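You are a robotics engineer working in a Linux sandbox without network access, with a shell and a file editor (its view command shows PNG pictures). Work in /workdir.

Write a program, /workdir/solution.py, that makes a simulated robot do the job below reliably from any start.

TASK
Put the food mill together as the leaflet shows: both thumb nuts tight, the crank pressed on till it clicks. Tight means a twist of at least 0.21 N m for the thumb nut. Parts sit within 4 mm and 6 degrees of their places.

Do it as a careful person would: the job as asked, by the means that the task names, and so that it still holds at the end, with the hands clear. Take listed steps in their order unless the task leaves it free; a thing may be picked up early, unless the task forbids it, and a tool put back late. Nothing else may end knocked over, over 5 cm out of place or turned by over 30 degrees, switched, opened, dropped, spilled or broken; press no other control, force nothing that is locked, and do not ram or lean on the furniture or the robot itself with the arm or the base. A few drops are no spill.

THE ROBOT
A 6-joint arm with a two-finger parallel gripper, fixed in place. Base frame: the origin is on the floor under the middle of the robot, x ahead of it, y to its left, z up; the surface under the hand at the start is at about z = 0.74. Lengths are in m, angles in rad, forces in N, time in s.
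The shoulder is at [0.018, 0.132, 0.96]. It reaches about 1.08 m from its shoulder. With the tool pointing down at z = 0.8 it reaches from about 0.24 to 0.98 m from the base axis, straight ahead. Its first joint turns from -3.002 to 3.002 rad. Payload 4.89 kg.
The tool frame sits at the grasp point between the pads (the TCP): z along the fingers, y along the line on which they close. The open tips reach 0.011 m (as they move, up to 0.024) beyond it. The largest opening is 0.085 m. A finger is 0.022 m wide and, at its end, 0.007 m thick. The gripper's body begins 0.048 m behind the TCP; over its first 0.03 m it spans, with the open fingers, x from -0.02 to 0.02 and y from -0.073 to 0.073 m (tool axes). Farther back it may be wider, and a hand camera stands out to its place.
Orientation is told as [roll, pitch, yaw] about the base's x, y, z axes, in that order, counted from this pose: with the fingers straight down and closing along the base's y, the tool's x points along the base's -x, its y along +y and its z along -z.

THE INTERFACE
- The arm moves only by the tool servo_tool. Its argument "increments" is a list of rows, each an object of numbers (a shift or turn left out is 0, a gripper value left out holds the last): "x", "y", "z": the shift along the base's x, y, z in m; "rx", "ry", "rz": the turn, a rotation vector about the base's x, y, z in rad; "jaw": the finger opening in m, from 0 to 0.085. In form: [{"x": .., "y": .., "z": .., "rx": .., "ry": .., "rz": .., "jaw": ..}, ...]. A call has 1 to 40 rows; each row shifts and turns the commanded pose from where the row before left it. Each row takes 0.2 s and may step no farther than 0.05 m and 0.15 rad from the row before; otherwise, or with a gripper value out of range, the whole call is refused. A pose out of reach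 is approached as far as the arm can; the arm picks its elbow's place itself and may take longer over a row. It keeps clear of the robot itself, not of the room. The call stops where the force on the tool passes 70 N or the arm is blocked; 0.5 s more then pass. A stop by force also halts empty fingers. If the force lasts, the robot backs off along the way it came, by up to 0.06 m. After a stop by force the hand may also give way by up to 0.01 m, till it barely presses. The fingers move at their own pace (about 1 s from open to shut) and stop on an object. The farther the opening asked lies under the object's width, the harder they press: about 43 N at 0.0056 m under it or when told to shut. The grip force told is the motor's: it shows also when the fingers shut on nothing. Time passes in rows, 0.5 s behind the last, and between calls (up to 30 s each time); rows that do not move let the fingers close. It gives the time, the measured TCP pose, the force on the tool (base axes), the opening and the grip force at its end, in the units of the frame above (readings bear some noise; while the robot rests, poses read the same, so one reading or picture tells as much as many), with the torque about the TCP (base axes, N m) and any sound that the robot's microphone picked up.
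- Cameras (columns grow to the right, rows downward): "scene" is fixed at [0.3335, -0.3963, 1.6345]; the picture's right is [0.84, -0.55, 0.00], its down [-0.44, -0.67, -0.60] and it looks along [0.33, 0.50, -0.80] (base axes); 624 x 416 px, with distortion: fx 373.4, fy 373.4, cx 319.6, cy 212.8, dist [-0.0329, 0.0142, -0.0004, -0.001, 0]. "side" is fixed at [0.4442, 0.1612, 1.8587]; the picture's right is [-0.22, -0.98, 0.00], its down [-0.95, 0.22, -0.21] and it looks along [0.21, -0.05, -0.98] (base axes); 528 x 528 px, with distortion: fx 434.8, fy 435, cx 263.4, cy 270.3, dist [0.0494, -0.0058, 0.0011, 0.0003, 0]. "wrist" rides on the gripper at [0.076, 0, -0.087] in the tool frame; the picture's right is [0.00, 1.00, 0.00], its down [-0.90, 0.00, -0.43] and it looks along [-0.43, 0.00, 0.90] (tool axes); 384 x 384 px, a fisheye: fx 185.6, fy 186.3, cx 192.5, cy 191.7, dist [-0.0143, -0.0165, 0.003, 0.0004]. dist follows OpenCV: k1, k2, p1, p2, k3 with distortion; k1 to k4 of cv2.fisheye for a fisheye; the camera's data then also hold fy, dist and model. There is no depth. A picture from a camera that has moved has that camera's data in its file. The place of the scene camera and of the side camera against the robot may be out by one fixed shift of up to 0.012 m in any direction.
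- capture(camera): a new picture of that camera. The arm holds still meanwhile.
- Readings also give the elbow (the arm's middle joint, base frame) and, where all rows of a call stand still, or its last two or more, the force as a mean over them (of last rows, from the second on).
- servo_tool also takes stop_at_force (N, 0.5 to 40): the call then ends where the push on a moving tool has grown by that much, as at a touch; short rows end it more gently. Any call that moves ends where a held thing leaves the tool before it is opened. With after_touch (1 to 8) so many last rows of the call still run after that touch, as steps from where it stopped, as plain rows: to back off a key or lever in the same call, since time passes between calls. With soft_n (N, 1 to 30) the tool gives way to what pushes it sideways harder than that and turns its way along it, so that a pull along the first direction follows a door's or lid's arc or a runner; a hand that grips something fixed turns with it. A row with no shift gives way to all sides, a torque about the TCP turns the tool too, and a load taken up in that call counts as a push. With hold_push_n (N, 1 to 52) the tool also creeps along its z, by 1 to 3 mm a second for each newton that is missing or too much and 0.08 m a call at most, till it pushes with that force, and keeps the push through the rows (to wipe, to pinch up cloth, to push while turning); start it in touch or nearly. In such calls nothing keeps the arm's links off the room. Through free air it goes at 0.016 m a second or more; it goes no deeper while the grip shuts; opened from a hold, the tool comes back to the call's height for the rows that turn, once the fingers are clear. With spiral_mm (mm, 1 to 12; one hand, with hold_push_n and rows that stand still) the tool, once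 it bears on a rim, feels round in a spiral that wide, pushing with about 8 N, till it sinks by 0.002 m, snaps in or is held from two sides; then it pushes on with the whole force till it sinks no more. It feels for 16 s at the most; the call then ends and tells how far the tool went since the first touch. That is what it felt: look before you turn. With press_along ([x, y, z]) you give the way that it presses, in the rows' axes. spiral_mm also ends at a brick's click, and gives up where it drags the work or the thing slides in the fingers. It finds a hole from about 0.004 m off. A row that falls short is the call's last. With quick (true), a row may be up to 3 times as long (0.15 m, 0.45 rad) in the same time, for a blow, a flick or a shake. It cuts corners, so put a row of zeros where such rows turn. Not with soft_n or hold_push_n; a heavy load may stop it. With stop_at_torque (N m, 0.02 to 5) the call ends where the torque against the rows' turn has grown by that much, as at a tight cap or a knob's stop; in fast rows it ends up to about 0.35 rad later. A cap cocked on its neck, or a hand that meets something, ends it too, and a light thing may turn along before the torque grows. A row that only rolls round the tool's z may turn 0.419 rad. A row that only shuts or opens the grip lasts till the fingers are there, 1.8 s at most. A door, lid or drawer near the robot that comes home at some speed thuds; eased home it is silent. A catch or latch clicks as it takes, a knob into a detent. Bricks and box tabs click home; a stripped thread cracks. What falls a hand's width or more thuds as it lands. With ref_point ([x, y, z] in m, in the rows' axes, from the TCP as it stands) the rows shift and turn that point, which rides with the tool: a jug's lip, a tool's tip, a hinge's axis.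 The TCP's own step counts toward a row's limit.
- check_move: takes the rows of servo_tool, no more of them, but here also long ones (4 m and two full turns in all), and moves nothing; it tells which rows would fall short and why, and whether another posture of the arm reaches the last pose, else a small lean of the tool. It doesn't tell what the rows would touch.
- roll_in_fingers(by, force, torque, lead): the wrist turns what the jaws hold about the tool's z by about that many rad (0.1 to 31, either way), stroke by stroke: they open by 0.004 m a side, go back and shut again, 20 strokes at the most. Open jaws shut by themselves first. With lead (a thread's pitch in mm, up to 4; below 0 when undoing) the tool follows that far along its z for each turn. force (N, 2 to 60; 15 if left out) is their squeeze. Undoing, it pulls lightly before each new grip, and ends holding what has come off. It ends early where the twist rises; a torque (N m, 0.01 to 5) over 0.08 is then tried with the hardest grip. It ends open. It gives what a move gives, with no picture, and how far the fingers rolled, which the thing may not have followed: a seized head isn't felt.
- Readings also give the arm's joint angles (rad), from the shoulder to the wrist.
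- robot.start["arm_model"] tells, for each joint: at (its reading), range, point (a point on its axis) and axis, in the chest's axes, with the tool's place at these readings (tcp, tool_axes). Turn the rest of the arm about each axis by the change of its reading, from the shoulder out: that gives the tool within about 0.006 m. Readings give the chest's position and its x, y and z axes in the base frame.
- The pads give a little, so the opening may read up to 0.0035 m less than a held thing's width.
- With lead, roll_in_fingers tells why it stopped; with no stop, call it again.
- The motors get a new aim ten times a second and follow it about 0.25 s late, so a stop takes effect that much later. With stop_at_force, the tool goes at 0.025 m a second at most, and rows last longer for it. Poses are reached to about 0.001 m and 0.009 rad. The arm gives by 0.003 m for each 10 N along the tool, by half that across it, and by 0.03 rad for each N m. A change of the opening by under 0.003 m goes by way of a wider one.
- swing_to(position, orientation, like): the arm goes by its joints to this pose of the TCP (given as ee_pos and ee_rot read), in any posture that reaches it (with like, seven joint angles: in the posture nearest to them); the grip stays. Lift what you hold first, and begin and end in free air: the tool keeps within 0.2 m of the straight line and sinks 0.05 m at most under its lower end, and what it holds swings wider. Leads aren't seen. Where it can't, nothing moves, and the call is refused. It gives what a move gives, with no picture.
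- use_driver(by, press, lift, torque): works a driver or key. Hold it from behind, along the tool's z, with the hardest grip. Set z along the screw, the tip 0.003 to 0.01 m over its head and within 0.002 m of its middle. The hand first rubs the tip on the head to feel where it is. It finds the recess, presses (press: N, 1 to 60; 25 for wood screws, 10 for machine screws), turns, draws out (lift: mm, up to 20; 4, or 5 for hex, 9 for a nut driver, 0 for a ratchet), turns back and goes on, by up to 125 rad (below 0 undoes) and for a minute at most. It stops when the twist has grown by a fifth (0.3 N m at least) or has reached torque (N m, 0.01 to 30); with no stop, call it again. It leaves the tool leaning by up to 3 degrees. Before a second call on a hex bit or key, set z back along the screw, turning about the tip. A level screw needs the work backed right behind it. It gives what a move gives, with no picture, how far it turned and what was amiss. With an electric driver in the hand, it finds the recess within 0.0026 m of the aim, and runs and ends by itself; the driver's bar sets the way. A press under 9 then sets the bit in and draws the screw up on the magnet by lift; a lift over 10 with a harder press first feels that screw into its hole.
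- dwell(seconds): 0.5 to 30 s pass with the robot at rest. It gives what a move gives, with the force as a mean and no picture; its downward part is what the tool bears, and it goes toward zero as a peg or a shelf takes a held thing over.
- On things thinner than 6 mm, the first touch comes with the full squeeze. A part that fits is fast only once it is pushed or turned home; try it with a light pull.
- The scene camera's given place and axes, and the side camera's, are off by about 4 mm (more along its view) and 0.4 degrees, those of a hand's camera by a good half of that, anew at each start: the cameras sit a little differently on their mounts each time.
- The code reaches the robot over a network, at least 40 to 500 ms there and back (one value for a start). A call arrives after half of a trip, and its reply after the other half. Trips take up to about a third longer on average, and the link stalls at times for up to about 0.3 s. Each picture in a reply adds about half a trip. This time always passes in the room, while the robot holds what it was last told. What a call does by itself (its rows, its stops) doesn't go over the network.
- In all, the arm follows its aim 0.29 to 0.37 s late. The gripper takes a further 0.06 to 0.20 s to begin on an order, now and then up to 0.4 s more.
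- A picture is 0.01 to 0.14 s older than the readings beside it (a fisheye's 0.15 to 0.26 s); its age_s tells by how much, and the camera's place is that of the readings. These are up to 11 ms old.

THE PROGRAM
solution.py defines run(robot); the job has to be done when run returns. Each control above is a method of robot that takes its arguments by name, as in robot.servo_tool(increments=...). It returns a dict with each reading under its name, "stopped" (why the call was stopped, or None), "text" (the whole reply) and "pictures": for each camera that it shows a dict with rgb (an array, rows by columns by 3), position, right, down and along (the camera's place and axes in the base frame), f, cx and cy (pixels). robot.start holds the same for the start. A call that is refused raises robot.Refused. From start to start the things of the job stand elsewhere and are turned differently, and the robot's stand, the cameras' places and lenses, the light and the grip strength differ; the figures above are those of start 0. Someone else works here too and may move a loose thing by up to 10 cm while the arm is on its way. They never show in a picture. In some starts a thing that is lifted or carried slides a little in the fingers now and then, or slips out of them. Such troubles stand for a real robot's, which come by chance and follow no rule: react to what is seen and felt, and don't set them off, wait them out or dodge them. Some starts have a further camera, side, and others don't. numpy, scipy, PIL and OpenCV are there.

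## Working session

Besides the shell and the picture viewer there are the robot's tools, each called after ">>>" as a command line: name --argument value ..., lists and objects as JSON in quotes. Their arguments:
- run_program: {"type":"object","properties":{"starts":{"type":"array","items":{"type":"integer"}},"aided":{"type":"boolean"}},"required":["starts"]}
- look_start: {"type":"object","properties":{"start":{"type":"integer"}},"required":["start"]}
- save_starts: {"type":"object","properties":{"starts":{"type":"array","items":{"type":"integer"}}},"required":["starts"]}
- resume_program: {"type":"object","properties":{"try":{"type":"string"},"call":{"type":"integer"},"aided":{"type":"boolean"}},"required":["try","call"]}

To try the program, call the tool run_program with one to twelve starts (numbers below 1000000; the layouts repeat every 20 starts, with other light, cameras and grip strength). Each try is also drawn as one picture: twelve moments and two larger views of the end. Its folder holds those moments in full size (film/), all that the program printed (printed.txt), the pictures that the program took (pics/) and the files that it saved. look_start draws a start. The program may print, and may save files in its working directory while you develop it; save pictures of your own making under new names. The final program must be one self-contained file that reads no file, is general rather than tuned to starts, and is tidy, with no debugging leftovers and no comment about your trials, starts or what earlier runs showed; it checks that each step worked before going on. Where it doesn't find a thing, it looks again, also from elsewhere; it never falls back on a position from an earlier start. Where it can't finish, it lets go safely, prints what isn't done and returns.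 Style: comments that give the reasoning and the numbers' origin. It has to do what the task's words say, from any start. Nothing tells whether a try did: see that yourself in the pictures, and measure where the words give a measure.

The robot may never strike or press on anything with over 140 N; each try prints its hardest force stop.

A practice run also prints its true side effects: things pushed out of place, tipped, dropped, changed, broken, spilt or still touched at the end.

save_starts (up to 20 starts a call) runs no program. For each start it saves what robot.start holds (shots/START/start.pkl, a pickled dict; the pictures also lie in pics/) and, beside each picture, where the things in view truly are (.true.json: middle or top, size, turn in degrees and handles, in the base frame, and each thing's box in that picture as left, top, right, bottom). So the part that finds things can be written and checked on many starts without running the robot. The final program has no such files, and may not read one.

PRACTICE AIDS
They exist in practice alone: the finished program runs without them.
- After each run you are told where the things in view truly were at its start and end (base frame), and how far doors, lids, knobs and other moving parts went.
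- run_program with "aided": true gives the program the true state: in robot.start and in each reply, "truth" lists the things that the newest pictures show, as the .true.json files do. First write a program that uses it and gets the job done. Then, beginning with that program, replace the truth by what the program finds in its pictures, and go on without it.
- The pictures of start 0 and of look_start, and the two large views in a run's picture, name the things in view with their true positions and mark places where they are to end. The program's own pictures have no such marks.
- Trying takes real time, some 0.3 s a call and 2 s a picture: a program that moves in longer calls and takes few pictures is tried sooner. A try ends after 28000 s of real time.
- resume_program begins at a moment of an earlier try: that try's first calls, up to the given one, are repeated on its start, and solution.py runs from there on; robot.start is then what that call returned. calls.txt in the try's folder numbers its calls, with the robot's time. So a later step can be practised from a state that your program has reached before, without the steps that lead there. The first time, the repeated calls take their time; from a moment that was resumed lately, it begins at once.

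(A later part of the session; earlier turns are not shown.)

>>> run_program --starts '[232,233,234,255,236,257,238,239,250,243,240,248]'

```text
start 232: the program ran to its end; ended at 1030 s after 397 calls; force stops 0; side effects: none; picture: runs/057_start232/film.png
truly, at the start (base frame, m): mill stand middle [0.651, 0.122, 0.823], turned -151.0 degrees; pulp bowl middle [0.425, 0.274, 0.771], turned 94.0 degrees; mill hopper middle [0.705, 0.4, 0.782], turned -90.0 degrees; sieve disc middle [0.446, 0.018, 0.749], turned 77.0 degrees; mill rotor middle [0.473, -0.139, 0.799], turned -151.0 degrees; bridge bar middle [0.725, -0.222, 0.769], turned -89.0 degrees; thumb nut middle [0.764, -0.033, 0.748], turned -30.0 degrees; thumb nut middle [0.415, -0.288, 0.748], turned -22.0 degrees; mill crank middle [0.628, -0.288, 0.778], turned -46.0 degrees; mill parts board middle [0.6, -0.224, 0.754], turned -89.0 degrees; food mill leaflet middle [0.918, 0.126, 0.873], turned -89.0 degrees
truly, at the end (base frame, m): mill stand middle [0.651, 0.122, 0.823], turned -151.0 degrees; pulp bowl middle [0.652, 0.121, 0.78], turned 111.0 degrees; mill hopper middle [0.652, 0.122, 0.842], turned -151.0 degrees; sieve disc middle [0.651, 0.121, 0.823], turned 95.0 degrees; mill rotor middle [0.651, 0.12, 0.869], turned -110.0 degrees; bridge bar middle [0.65, 0.121, 0.88], turned 29.0 degrees; thumb nut middle [0.729, 0.166, 0.893], turned -2.0 degrees; thumb nut middle [0.573, 0.078, 0.893], turned -50.0 degrees; mill crank middle [0.678, 0.135, 0.932], turned 30.0 degrees; mill parts board middle [0.6, -0.224, 0.754], turned -89.0 degrees; checked tea towel middle [0.58, -0.478, 0.766], its own corners [[0.592, -0.41, 0.741], [0.485, -0.444, 0.741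], [0.52, -0.538, 0.741], [0.605, -0.43, 0.778]], 21% lying open
The bowl is on.
The hopper is on.
The sieve disc is on.
The rotor is on.
The bridge bar is on.
The thumb nut bears 0.47 N m.
The thumb nut is on.
The thumb nut bears 0.46 N m.
The thumb nut is on.
The crank is on.
The food mill is together: both thumb nuts are tight and the crank has clicked on.

start 233: the program ran to its end; ended at 990 s after 388 calls; force stops 0; side effects: none; picture: runs/057_start233/film.png
truly, at the start (base frame, m): mill stand middle [0.705, 0.027, 0.823], turned 156.0 degrees; pulp bowl middle [0.538, 0.355, 0.776], turned 2.0 degrees; mill hopper middle [0.719, 0.376, 0.782], turned 80.0 degrees; sieve disc middle [0.52, -0.173, 0.759], turned -8.0 degrees; mill rotor middle [0.5, 0.075, 0.789], turned -159.0 degrees; bridge bar middle [0.8, -0.26, 0.769], turned -90.0 degrees; thumb nut middle [0.905, -0.271, 0.756], turned 147.0 degrees; thumb nut middle [0.649, -0.417, 0.748], turned -104.0 degrees; mill crank middle [0.504, -0.278, 0.767], turned 178.0 degrees; food mill leaflet middle [0.97, 0.045, 0.873], turned -90.0 degrees; bowl board middle [0.673, 0.359, 0.745], turned -91.0 degrees
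truly, at the end (base frame, m): mill stand middle [0.705, 0.027, 0.823], turned 156.0 degrees; pulp bowl middle [0.705, 0.027, 0.78], turned -29.0 degrees; mill hopper middle [0.706, 0.027, 0.842], turned -24.0 degrees; sieve disc middle [0.705, 0.027, 0.823], turned 30.0 degrees; mill rotor middle [0.705, 0.028, 0.869], turned -165.0 degrees; bridge bar middle [0.706, 0.027, 0.88], turned -24.0 degrees; thumb nut middle [0.623, 0.064, 0.893], turned 135.0 degrees; thumb nut middle [0.787, -0.01, 0.893], turned -72.0 degrees; mill crank middle [0.678, 0.04, 0.932], turned 156.0 degrees; bowl board middle [0.673, 0.359, 0.745], turned -91.0 degrees; blue t-shirt middle [0.655, 0.61, 0.772], its own corners (two of the hem, then the upper outer ends) [[0.65, 0.689, 0.741], [0.659, 0.617, 0.741], [0.556, 0.56, 0.741], [0.731, 0.664, 0.741]], the middle of its top edge [0.632, 0.526, 0.745], 20% lying open
The bowl is on.
The hopper is on.
The sieve disc is on.
The rotor is on.
The bridge bar is on.
The thumb nut bears 0.47 N m.
The thumb nut is on.
The thumb nut bears 0.46 N m.
The thumb nut is on.
The crank is on.
The food mill is together: both thumb nuts are tight and the crank has clicked on.

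start 234: the program ran to its end; ended at 1161 s after 436 calls; force stops 0; side effects: none; picture: runs/057_start234/film.png
truly, at the start (base frame, m): mill stand middle [0.655, 0.195, 0.823], turned -90.0 degrees; pulp bowl middle [0.528, 0.431, 0.776], turned 7.0 degrees; mill hopper middle [0.761, 0.473, 0.782], turned -95.0 degrees; sieve disc middle [0.486, 0.112, 0.749], turned 110.0 degrees; mill rotor middle [0.803, 0.124, 0.789], turned -64.0 degrees; bridge bar middle [0.8, -0.11, 0.769], turned -90.0 degrees; thumb nut middle [0.745, -0.066, 0.758], turned 41.0 degrees; thumb nut middle [0.519, -0.266, 0.748], turned -107.0 degrees; mill crank middle [0.535, -0.071, 0.772], turned 93.0 degrees; mill parts board middle [0.675, -0.11, 0.754], turned -90.0 degrees
truly, at the end (base frame, m): mill stand middle [0.655, 0.195, 0.823], turned -90.0 degrees; pulp bowl middle [0.654, 0.196, 0.78], turned 68.0 degrees; mill hopper middle [0.654, 0.194, 0.842], turned -90.0 degrees; sieve disc middle [0.654, 0.195, 0.823], turned 138.0 degrees; mill rotor middle [0.654, 0.195, 0.869], turned -70.0 degrees; bridge bar middle [0.654, 0.196, 0.88], turned 90.0 degrees; thumb nut middle [0.655, 0.105, 0.893], turned -48.0 degrees; thumb nut middle [0.655, 0.285, 0.893], turned -43.0 degrees; mill crank middle [0.655, 0.165, 0.932], turned -89.0 degrees; mill parts board middle [0.675, -0.11, 0.754], turned -90.0 degrees; checked tea towel middle [0.63, -0.378, 0.766], its own corners [[0.642, -0.31, 0.741], [0.535, -0.344, 0.741], [0.57, -0.438, 0.741], [0.655, -0.33, 0.778]], 21% lying open
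The bowl is on.
Setback: the hopper is no longer where it was.
The hopper is on.
The sieve disc is on.
The rotor is on.
The bridge bar is on.
The thumb nut bears 0.46 N m.
The thumb nut is on.
The thumb nut bears 0.46 N m.
The thumb nut is on.
Setback: the crank is not in the fingers as it should be.
The fingers have lost the crank.
The crank is on.
The food mill is together: both thumb nuts are tight and the crank has clicked on.

start 255: the program ran to its end; ended at 1277 s after 590 calls; force stops 0; side effects: none; picture: runs/057_start255/film.png
truly, at the start (base frame, m): mill stand middle [0.659, 0.116, 0.823], turned -173.0 degrees; pulp bowl middle [0.431, 0.177, 0.766], turned -161.0 degrees; mill hopper middle [0.578, 0.37, 0.782], turned 96.0 degrees; sieve disc middle [0.429, -0.124, 0.755], turned 98.0 degrees; mill rotor middle [0.645, -0.135, 0.804], turned -180.0 degrees; bridge bar middle [0.75, -0.21, 0.769], turned -90.0 degrees; thumb nut middle [0.498, -0.258, 0.758], turned -126.0 degrees; thumb nut middle [0.482, -0.371, 0.748], turned -30.0 degrees; mill crank middle [0.544, -0.069, 0.766], turned -94.0 degrees; checked tea towel middle [0.58, -0.478, 0.766], its own corners [[0.592, -0.41, 0.741], [0.485, -0.444, 0.741], [0.52, -0.538, 0.741], [0.605, -0.43, 0.778]], 21% lying open; mill parts board middle [0.625, -0.21, 0.754], turned -90.0 degrees
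truly, at the end (base frame, m): mill stand middle [0.659, 0.116, 0.823], turned -173.0 degrees; pulp bowl middle [0.66, 0.116, 0.78], turned -158.0 degrees; mill hopper middle [0.66, 0.116, 0.842], turned 7.0 degrees; sieve disc middle [0.659, 0.116, 0.823], turned 132.0 degrees; mill rotor middle [0.659, 0.116, 0.868], turned -154.0 degrees; bridge bar middle [0.66, 0.116, 0.88], turned 8.0 degrees; thumb nut middle [0.749, 0.128, 0.893], turned -99.0 degrees; thumb nut middle [0.57, 0.105, 0.893], turned 15.0 degrees; mill crank middle [0.63, 0.112, 0.932], turned -173.0 degrees; bowl board middle [0.614, 0.4, 0.745], turned -86.0 degrees; blue t-shirt middle [0.604, 0.66, 0.772], its own corners (two of the hem, then the upper outer ends) [[0.6, 0.739, 0.741], [0.608, 0.667, 0.741], [0.506, 0.611, 0.741], [0.681, 0.715, 0.741]], the middle of its top edge [0.582, 0.576, 0.745], 20% lying open
The bowl is on.
The hopper is on.
The sieve disc is on.
The rotor is on.
Setback: the arm stopped on its way.
The fingers have lost the bridge bar.
The bridge bar is on.
The thumb nut bears 0.42 N m.
The thumb nut is on.
The thumb nut bears 0.43 N m.
The thumb nut is on.
Setback: the crank is not in the fingers as it should be.
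The fingers have lost the crank.
The crank is on.
The food mill is together: both thumb nuts are tight and the crank has clicked on.

start 236: the program ran to its end; ended at 1012 s after 378 calls; force stops 0; side effects: none; picture: runs/057_start236/film.png
truly, at the start (base frame, m): mill stand middle [0.645, 0.112, 0.823], turned -2.0 degrees; pulp bowl middle [0.5, 0.352, 0.776], turned 154.0 degrees; mill hopper middle [0.741, 0.51, 0.782], turned 27.0 degrees; sieve disc middle [0.467, -0.238, 0.759], turned -179.0 degrees; mill rotor middle [0.528, -0.094, 0.799], turned 18.0 degrees; bridge bar middle [0.75, -0.16, 0.769], turned -90.0 degrees; thumb nut middle [0.592, -0.249, 0.758], turned 17.0 degrees; thumb nut middle [0.669, -0.32, 0.748], turned 102.0 degrees; mill crank middle [0.659, -0.13, 0.772], turned 9.0 degrees; checked tea towel middle [0.58, -0.428, 0.766], its own corners [[0.592, -0.36, 0.741], [0.485, -0.394, 0.741], [0.52, -0.488, 0.741], [0.605, -0.38, 0.778]], 21% lying open; mill parts board middle [0.625, -0.16, 0.754], turned -90.0 degrees; long white dish middle [0.845, -0.23, 0.748], turned -90.0 degrees
truly, at the end (base frame, m): mill stand middle [0.645, 0.113, 0.823], turned -2.0 degrees; pulp bowl middle [0.646, 0.112, 0.78], turned 122.0 degrees; mill hopper middle [0.646, 0.112, 0.842], turned -2.0 degrees; sieve disc middle [0.646, 0.113, 0.823], turned 174.0 degrees; mill rotor middle [0.645, 0.113, 0.869], turned 37.0 degrees; bridge bar middle [0.646, 0.113, 0.88], turned -2.0 degrees; thumb nut middle [0.556, 0.116, 0.893], turned 23.0 degrees; thumb nut middle [0.735, 0.109, 0.893], turned 141.0 degrees; mill crank middle [0.615, 0.114, 0.932], turned 178.0 degrees; bowl board middle [0.606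, 0.435, 0.745], turned -81.0 degrees; blue t-shirt middle [0.604, 0.71, 0.772], its own corners (two of the hem, then the upper outer ends) [[0.6, 0.789, 0.741], [0.608, 0.717, 0.741], [0.506, 0.661, 0.741], [0.681, 0.765, 0.741]], the middle of its top edge [0.582, 0.626, 0.745], 20% lying open
The bowl is on.
The hopper is on.
The sieve disc is on.
The rotor is on.
The bridge bar is on.
The thumb nut bears 0.47 N m.
The thumb nut is on.
The thumb nut bears 0.46 N m.
The thumb nut is on.
The crank is on.
The food mill is together: both thumb nuts are tight and the crank has clicked on.

start 257: the program ran to its end; ended at 1310 s after 452 calls; force stops 0; side effects: none; picture: runs/057_start257/film.png
truly, at the start (base frame, m): mill stand middle [0.36, 0.54, 0.823], turned 46.0 degrees; pulp bowl middle [0.05, 0.694, 0.776], turned -8.0 degrees; mill hopper middle [0.219, 0.84, 0.782], turned -48.0 degrees; sieve disc middle [0.512, 0.168, 0.756], turned 20.0 degrees; mill rotor middle [0.475, 0.313, 0.799], turned 41.0 degrees; bridge bar middle [0.668, 0.449, 0.769], turned -45.0 degrees; thumb nut middle [0.587, 0.593, 0.753], turned 7.0 degrees; thumb nut middle [0.559, 0.381, 0.758], turned 37.0 degrees; mill crank middle [0.633, 0.348, 0.772], turned -165.0 degrees; mill parts board middle [0.58, 0.36, 0.754], turned -45.0 degrees
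truly, at the end (base frame, m): mill stand middle [0.36, 0.54, 0.823], turned 46.0 degrees; pulp bowl middle [0.358, 0.542, 0.78], turned -33.0 degrees; mill hopper middle [0.359, 0.539, 0.842], turned -134.0 degrees; sieve disc middle [0.359, 0.54, 0.823], turned 72.0 degrees; mill rotor middle [0.359, 0.54, 0.869], turned 67.0 degrees; bridge bar middle [0.359, 0.539, 0.88], turned 47.0 degrees; thumb nut middle [0.422, 0.605, 0.893], turned -23.0 degrees; thumb nut middle [0.297, 0.475, 0.893], turned -4.0 degrees; mill crank middle [0.38, 0.562, 0.932], turned 46.0 degrees; bowl board middle [0.16, 0.787, 0.745], turned -48.0 degrees; blue t-shirt middle [-0.039, 0.965, 0.772], its own corners (two of the hem, then the upper outer ends) [[-0.099, 1.017, 0.741], [-0.042, 0.972, 0.741], [-0.074, 0.86, 0.741], [-0.024, 1.058, 0.741]], the middle of its top edge [0.004, 0.89, 0.745], 20% lying open
The bowl is on.
The hopper is on.
The sieve disc is on.
The rotor is on.
The bridge bar is on.
The thumb nut bears 0.46 N m.
The thumb nut is on.
The thumb nut bears 0.47 N m.
The thumb nut is on.
Setback: the crank does not sit right.
The crank is on.
The food mill is together: both thumb nuts are tight and the crank has clicked on.

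start 238: the program ran to its end; ended at 1225 s after 540 calls; force stops 0; side effects: none; picture: runs/057_start238/film.png
truly, at the start (base frame, m): mill stand middle [0.471, 0.083, 0.823], turned -22.0 degrees; pulp bowl middle [0.434, 0.335, 0.772], turned 113.0 degrees; mill hopper middle [0.756, 0.38, 0.782], turned 95.0 degrees; sieve disc middle [0.64, -0.11, 0.757], turned -32.0 degrees; mill rotor middle [0.495, -0.292, 0.799], turned -94.0 degrees; bridge bar middle [0.75, -0.26, 0.769], turned -90.0 degrees; thumb nut middle [0.647, -0.354, 0.758], turned -15.0 degrees; thumb nut middle [0.554, -0.433, 0.748], turned -169.0 degrees; mill crank middle [0.856, -0.28, 0.766], turned -90.0 degrees; food mill leaflet middle [0.92, 0.045, 0.873], turned -90.0 degrees; mill parts board middle [0.625, -0.26, 0.754], turned -90.0 degrees
truly, at the end (base frame, m): mill stand middle [0.471, 0.083, 0.823], turned -21.0 degrees; pulp bowl middle [0.471, 0.082, 0.78], turned 58.0 degrees; mill hopper middle [0.472, 0.083, 0.842], turned 159.0 degrees; sieve disc middle [0.471, 0.083, 0.823], turned -10.0 degrees; mill rotor middle [0.471, 0.083, 0.868], turned -63.0 degrees; bridge bar middle [0.47, 0.084, 0.88], turned -22.0 degrees; thumb nut middle [0.555, 0.05, 0.893], turned -95.0 degrees; thumb nut middle [0.387, 0.116, 0.893], turned -147.0 degrees; mill crank middle [0.498, 0.071, 0.932], turned -23.0 degrees; mill parts board middle [0.625, -0.26, 0.754], turned -90.0 degrees; checked tea towel middle [0.58, -0.528, 0.766], its own corners [[0.592, -0.46, 0.741], [0.484, -0.494, 0.741], [0.521, -0.588, 0.741], [0.604, -0.481, 0.778]], 21% lying open
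The bowl is on.
The hopper is on.
Setback: the sieve disc is no longer where it was.
The sieve disc is on.
The rotor is on.
Setback: the bridge bar did not go on.
The bridge bar is on.
The thumb nut bears 0.46 N m.
The thumb nut is on.
The thumb nut bears 0.46 N m.
The thumb nut is on.
Setback: the crank is not in the fingers as it should be.
The fingers have lost the crank.
The crank is on.
The food mill is together: both thumb nuts are tight and the crank has clicked on.

start 239: the program ran to its end; ended at 1120 s after 454 calls; force stops 0; side effects: none; picture: runs/057_start239/film.png
truly, at the start (base frame, m): mill stand middle [0.546, 0.116, 0.823], turned 8.0 degrees; pulp bowl middle [0.484, 0.344, 0.776], turned -5.0 degrees; mill hopper middle [0.692, 0.407, 0.782], turned -90.0 degrees; sieve disc middle [0.462, -0.088, 0.759], turned 171.0 degrees; mill rotor middle [0.645, -0.117, 0.799], turned -70.0 degrees; bridge bar middle [0.736, -0.137, 0.769], turned -86.0 degrees; thumb nut middle [0.759, 0.016, 0.751], turned -176.0 degrees; thumb nut middle [0.483, -0.316, 0.748], turned 39.0 degrees; mill crank middle [0.627, -0.273, 0.772], turned 164.0 degrees; mill parts board middle [0.612, -0.146, 0.754], turned -86.0 degrees; checked tea towel middle [0.58, -0.428, 0.766], its own corners [[0.592, -0.36, 0.741], [0.485, -0.394, 0.741], [0.52, -0.488, 0.741], [0.605, -0.38, 0.778]], 21% lying open
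truly, at the end (base frame, m): mill stand middle [0.546, 0.116, 0.823], turned 8.0 degrees; pulp bowl middle [0.547, 0.116, 0.78], turned -21.0 degrees; mill hopper middle [0.546, 0.116, 0.842], turned -172.0 degrees; sieve disc middle [0.547, 0.117, 0.823], turned 164.0 degrees; mill rotor middle [0.546, 0.117, 0.869], turned -33.0 degrees; bridge bar middle [0.546, 0.117, 0.88], turned 8.0 degrees; thumb nut middle [0.457, 0.104, 0.893], turned 63.0 degrees; thumb nut middle [0.635, 0.129, 0.893], turned 96.0 degrees; mill crank middle [0.515, 0.114, 0.932], turned -173.0 degrees; bowl board middle [0.612, 0.407, 0.745], turned -90.0 degrees; blue t-shirt middle [0.604, 0.71, 0.772], its own corners (two of the hem, then the upper outer ends) [[0.6, 0.789, 0.741], [0.608, 0.717, 0.741], [0.506, 0.661, 0.741], [0.681, 0.765, 0.741]], the middle of its top edge [0.582, 0.626, 0.745], 20% lying open
Setback: the bowl is no longer where it was.
The bowl is on.
The hopper is on.
The sieve disc is on.
The rotor is on.
The bridge bar is on.
The thumb nut bears 0.48 N m.
The thumb nut is on.
The thumb nut bears 0.46 N m.
The thumb nut is on.
The crank is on.
The food mill is together: both thumb nuts are tight and the crank has clicked on.

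start 250: the program ran to its end; ended at 1535 s after 651 calls; force stops 0; side effects: none; picture: runs/057_start250/film.png
truly, at the start (base frame, m): mill stand middle [0.658, -0.021, 0.823], turned 161.0 degrees; pulp bowl middle [0.455, 0.32, 0.775], turned -153.0 degrees; mill hopper middle [0.792, 0.309, 0.782], turned 179.0 degrees; sieve disc middle [0.445, -0.373, 0.757], turned -131.0 degrees; mill rotor middle [0.639, -0.248, 0.804], turned -179.0 degrees; bridge bar middle [0.746, -0.32, 0.769], turned -89.0 degrees; thumb nut middle [0.475, -0.13, 0.748], turned 30.0 degrees; thumb nut middle [0.672, -0.445, 0.758], turned 39.0 degrees; mill crank middle [0.799, -0.375, 0.763], turned -106.0 degrees; bowl board middle [0.628, 0.314, 0.745], turned -90.0 degrees; blue t-shirt middle [0.605, 0.56, 0.772], its own corners (two of the hem, then the upper outer ends) [[0.6, 0.639, 0.741], [0.609, 0.567, 0.741], [0.506, 0.51, 0.741], [0.681, 0.614, 0.741]], the middle of its top edge [0.582, 0.476, 0.745], 20% lying open
truly, at the end (base frame, m): mill stand middle [0.658, -0.021, 0.823], turned 160.0 degrees; pulp bowl middle [0.658, -0.021, 0.78], turned 160.0 degrees; mill hopper middle [0.658, -0.022, 0.842], turned 160.0 degrees; sieve disc middle [0.658, -0.021, 0.823], turned -104.0 degrees; mill rotor middle [0.658, -0.021, 0.869], turned -160.0 degrees; bridge bar middle [0.657, -0.021, 0.88], turned -19.0 degrees; thumb nut middle [0.573, 0.009, 0.893], turned 29.0 degrees; thumb nut middle [0.743, -0.052, 0.893], turned 92.0 degrees; mill crank middle [0.686, -0.031, 0.932], turned -19.0 degrees; bowl board middle [0.628, 0.314, 0.745], turned -90.0 degrees; blue t-shirt middle [0.605, 0.56, 0.772], its own corners (two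 of the hem, then the upper outer ends) [[0.6, 0.639, 0.741], [0.609, 0.567, 0.741], [0.506, 0.51, 0.741], [0.681, 0.614, 0.741]], the middle of its top edge [0.582, 0.476, 0.745], 20% lying open
The bowl is on.
The hopper is on.
The sieve disc is on.
The rotor is on.
The bridge bar is on.
The thumb nut bears 0.42 N m.
The thumb nut is on.
Setback: the thumb nut is not in the fingers as it should be.
The fingers have lost the thumb nut.
The thumb nut bears 0.41 N m.
The thumb nut is on.
Setback: the arm stopped on its way.
The fingers have lost the crank.
The crank is on.
The food mill is together: both thumb nuts are tight and the crank has clicked on.

start 243: the program ran to its end; ended at 1147 s after 413 calls; force stops 0; side effects: none; picture: runs/057_start243/film.png
truly, at the start (base frame, m): mill stand middle [0.684, 0.152, 0.823], turned 101.0 degrees; pulp bowl middle [0.414, 0.332, 0.771], turned 145.0 degrees; mill hopper middle [0.755, 0.497, 0.782], turned 161.0 degrees; sieve disc middle [0.503, 0.116, 0.749], turned -155.0 degrees; mill rotor middle [0.644, -0.084, 0.804], turned 180.0 degrees; bridge bar middle [0.749, -0.159, 0.769], turned -90.0 degrees; thumb nut middle [0.677, 0.007, 0.753], turned -175.0 degrees; thumb nut middle [0.678, -0.267, 0.758], turned 24.0 degrees; mill crank middle [0.584, -0.008, 0.762], turned -177.0 degrees; mill parts board middle [0.624, -0.159, 0.754], turned -90.0 degrees; food mill leaflet middle [0.912, 0.145, 0.873], turned -90.0 degrees
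truly, at the end (base frame, m): mill stand middle [0.684, 0.152, 0.823], turned 101.0 degrees; pulp bowl middle [0.684, 0.152, 0.78], turned 60.0 degrees; mill hopper middle [0.683, 0.153, 0.842], turned 101.0 degrees; mill rotor middle [0.685, 0.152, 0.869], turned -140.0 degrees; bridge bar middle [0.684, 0.153, 0.88], turned -79.0 degrees; thumb nut middle [0.702, 0.064, 0.893], turned 178.0 degrees; thumb nut middle [0.666, 0.24, 0.893], turned 79.0 degrees; mill crank middle [0.691, 0.122, 0.932], turned -79.0 degrees; mill parts board middle [0.624, -0.159, 0.754], turned -90.0 degrees; checked tea towel middle [0.58, -0.428, 0.766], its own corners [[0.592, -0.36, 0.741], [0.485, -0.394, 0.741], [0.52, -0.488, 0.741], [0.605, -0.38, 0.778]], 21% lying open
The bowl is on.
The hopper is on.
The sieve disc is on.
The rotor is on.
The bridge bar is on.
The thumb nut bears 0.46 N m.
The thumb nut is on.
The thumb nut bears 0.46 N m.
The thumb nut is on.
The crank is on.
The food mill is together: both thumb nuts are tight and the crank has clicked on.

start 240: the program ran to its end; ended at 1082 s after 449 calls; force stops 0; side effects: none; picture: runs/057_start240/film.png
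truly, at the start (base frame, m): mill stand middle [0.605, 0.195, 0.823], turned 13.0 degrees; pulp bowl middle [0.578, 0.412, 0.776], turned 54.0 degrees; mill hopper middle [0.778, 0.493, 0.782], turned -88.0 degrees; sieve disc middle [0.573, 0.011, 0.759], turned -16.0 degrees; mill rotor middle [0.513, -0.196, 0.788], turned -105.0 degrees; bridge bar middle [0.84, -0.113, 0.769], turned -91.0 degrees; thumb nut middle [0.698, -0.261, 0.751], turned 34.0 degrees; thumb nut middle [0.753, -0.148, 0.758], turned -143.0 degrees; mill crank middle [0.976, -0.136, 0.766], turned 42.0 degrees; mill parts board middle [0.715, -0.11, 0.754], turned -91.0 degrees; checked tea towel middle [0.68, -0.378, 0.766], its own corners [[0.692, -0.31, 0.741], [0.584, -0.344, 0.741], [0.62, -0.438, 0.741], [0.705, -0.33, 0.778]], 21% lying open
truly, at the end (base frame, m): mill stand middle [0.605, 0.195, 0.823], turned 13.0 degrees; pulp bowl middle [0.605, 0.196, 0.78], turned 48.0 degrees; mill hopper middle [0.604, 0.195, 0.842], turned -167.0 degrees; sieve disc middle [0.605, 0.195, 0.823], turned 25.0 degrees; mill rotor middle [0.605, 0.194, 0.869], turned -68.0 degrees; bridge bar middle [0.606, 0.195, 0.88], turned 13.0 degrees; thumb nut middle [0.692, 0.215, 0.893], turned 50.0 degrees; thumb nut middle [0.517, 0.175, 0.893], turned -73.0 degrees; mill crank middle [0.575, 0.188, 0.932], turned -167.0 degrees; bowl board middle [0.698, 0.49, 0.745], turned -88.0 degrees; blue t-shirt middle [0.705, 0.76, 0.772], its own corners (two of the hem, then the upper outer ends) [[0.7, 0.839, 0.741], [0.709, 0.767, 0.741], [0.606, 0.71, 0.741], [0.781, 0.814, 0.741]], the middle of its top edge [0.682, 0.676, 0.745], 20% lying open
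Setback: the bowl does not sit right.
The bowl is on.
The hopper is on.
The sieve disc is on.
The rotor is on.
The bridge bar is on.
The thumb nut bears 0.49 N m.
The thumb nut is on.
The thumb nut bears 0.51 N m.
The thumb nut is on.
The crank is on.
The food mill is together: both thumb nuts are tight and the crank has clicked on.

start 248: the program ran to its end; ended at 1160 s after 495 calls; force stops 0; side effects: none; picture: runs/057_start248/film.png
truly, at the start (base frame, m): mill stand middle [0.654, -0.008, 0.823], turned -8.0 degrees; pulp bowl middle [0.578, 0.213, 0.776], turned -43.0 degrees; mill hopper middle [0.802, 0.338, 0.782], turned -4.0 degrees; sieve disc middle [0.529, -0.178, 0.755], turned -3.0 degrees; mill rotor middle [0.735, -0.187, 0.798], turned 162.0 degrees; bridge bar middle [0.846, -0.305, 0.769], turned -89.0 degrees; thumb nut middle [0.937, -0.311, 0.755], turned 59.0 degrees; thumb nut middle [0.566, -0.305, 0.758], turned -163.0 degrees; mill crank middle [0.861, -0.029, 0.762], turned 143.0 degrees; bowl board middle [0.738, 0.269, 0.745], turned -92.0 degrees; blue t-shirt middle [0.705, 0.56, 0.772], its own corners (two of the hem, then the upper outer ends) [[0.7, 0.639, 0.741], [0.709, 0.567, 0.741], [0.606, 0.51, 0.741], [0.781, 0.614, 0.741]], the middle of its top edge [0.682, 0.476, 0.745], 20% lying open
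truly, at the end (base frame, m): mill stand middle [0.654, -0.008, 0.823], turned -9.0 degrees; pulp bowl middle [0.653, -0.009, 0.78], turned -52.0 degrees; mill hopper middle [0.654, -0.008, 0.842], turned -9.0 degrees; sieve disc middle [0.653, -0.008, 0.823], turned 55.0 degrees; mill rotor middle [0.653, -0.008, 0.869], turned 170.0 degrees; bridge bar middle [0.653, -0.008, 0.88], turned -9.0 degrees; thumb nut middle [0.743, -0.022, 0.893], turned 58.0 degrees; thumb nut middle [0.565, 0.005, 0.893], turned 152.0 degrees; mill crank middle [0.684, -0.012, 0.932], turned -7.0 degrees; bowl board middle [0.738, 0.269, 0.745], turned -92.0 degrees; blue t-shirt middle [0.705, 0.56, 0.772], its own corners (two of the hem, then the upper outer ends) [[0.7, 0.639, 0.741], [0.709, 0.567, 0.741], [0.606, 0.51, 0.741], [0.781, 0.614, 0.741]], the middle of its top edge [0.682, 0.476, 0.745], 20% lying open
The bowl is on.
Setback: the arm stopped on its way.
The fingers have lost the hopper.
The hopper is on.
The sieve disc is on.
The rotor is on.
The bridge bar is on.
The thumb nut bears 0.45 N m.
The thumb nut is on.
The thumb nut bears 0.43 N m.
The thumb nut is on.
The crank is on.
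The food mill is together: both thumb nuts are tight and the crank has clicked on.
```

```bash
cd /workdir; cmp solution.py runs/057_start243/solution.py && echo same; ls runs/057_start243/pics | grep -c png; ls runs/057_start243/pics | grep png | sed -n '1,3p'; python3 - <<'EOF'
import cv2, glob, numpy as np
f = sorted(glob.glob('/workdir/runs/057_start243/pics/*wrist.png'))
pick = f[44:60:2] + f[-7:-3]
ims = []
for p in pick:
    im = cv2.resize(cv2.imread(p), (320, 320)); cv2.putText(im, p.split('/')[-1][:3], (3, 14), 0, .5, (0, 255, 255)); ims.append(im)
cv2.imwrite('/workdir/v/a.png', np.vstack([np.hstack(ims[i:i+4]) for i in (0, 4, 8)]))
EOF
```

```text
same
145
000_scene.png
000_side.png
000_wrist.png
```

View /workdir/v/a.png

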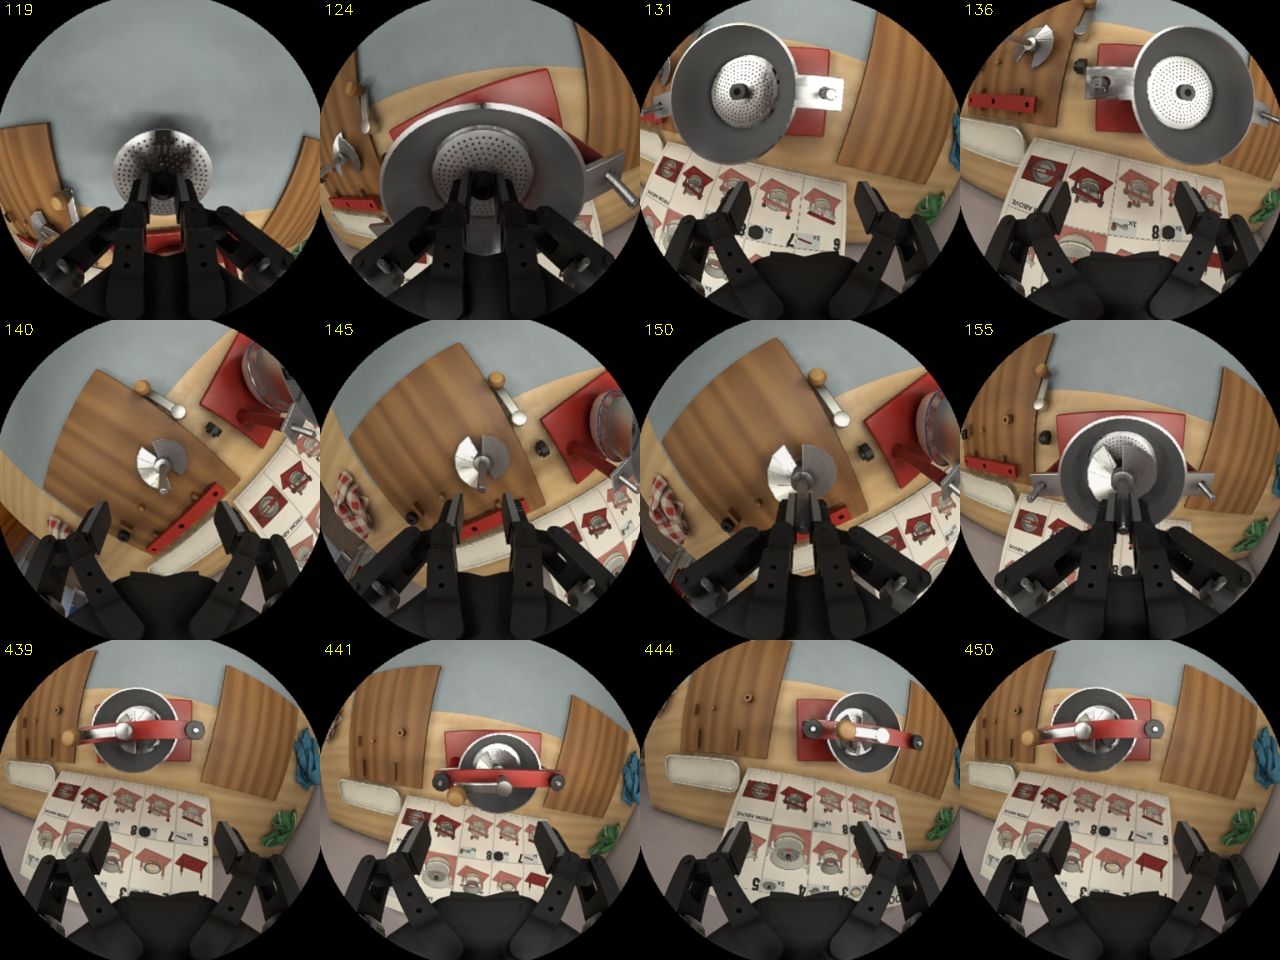

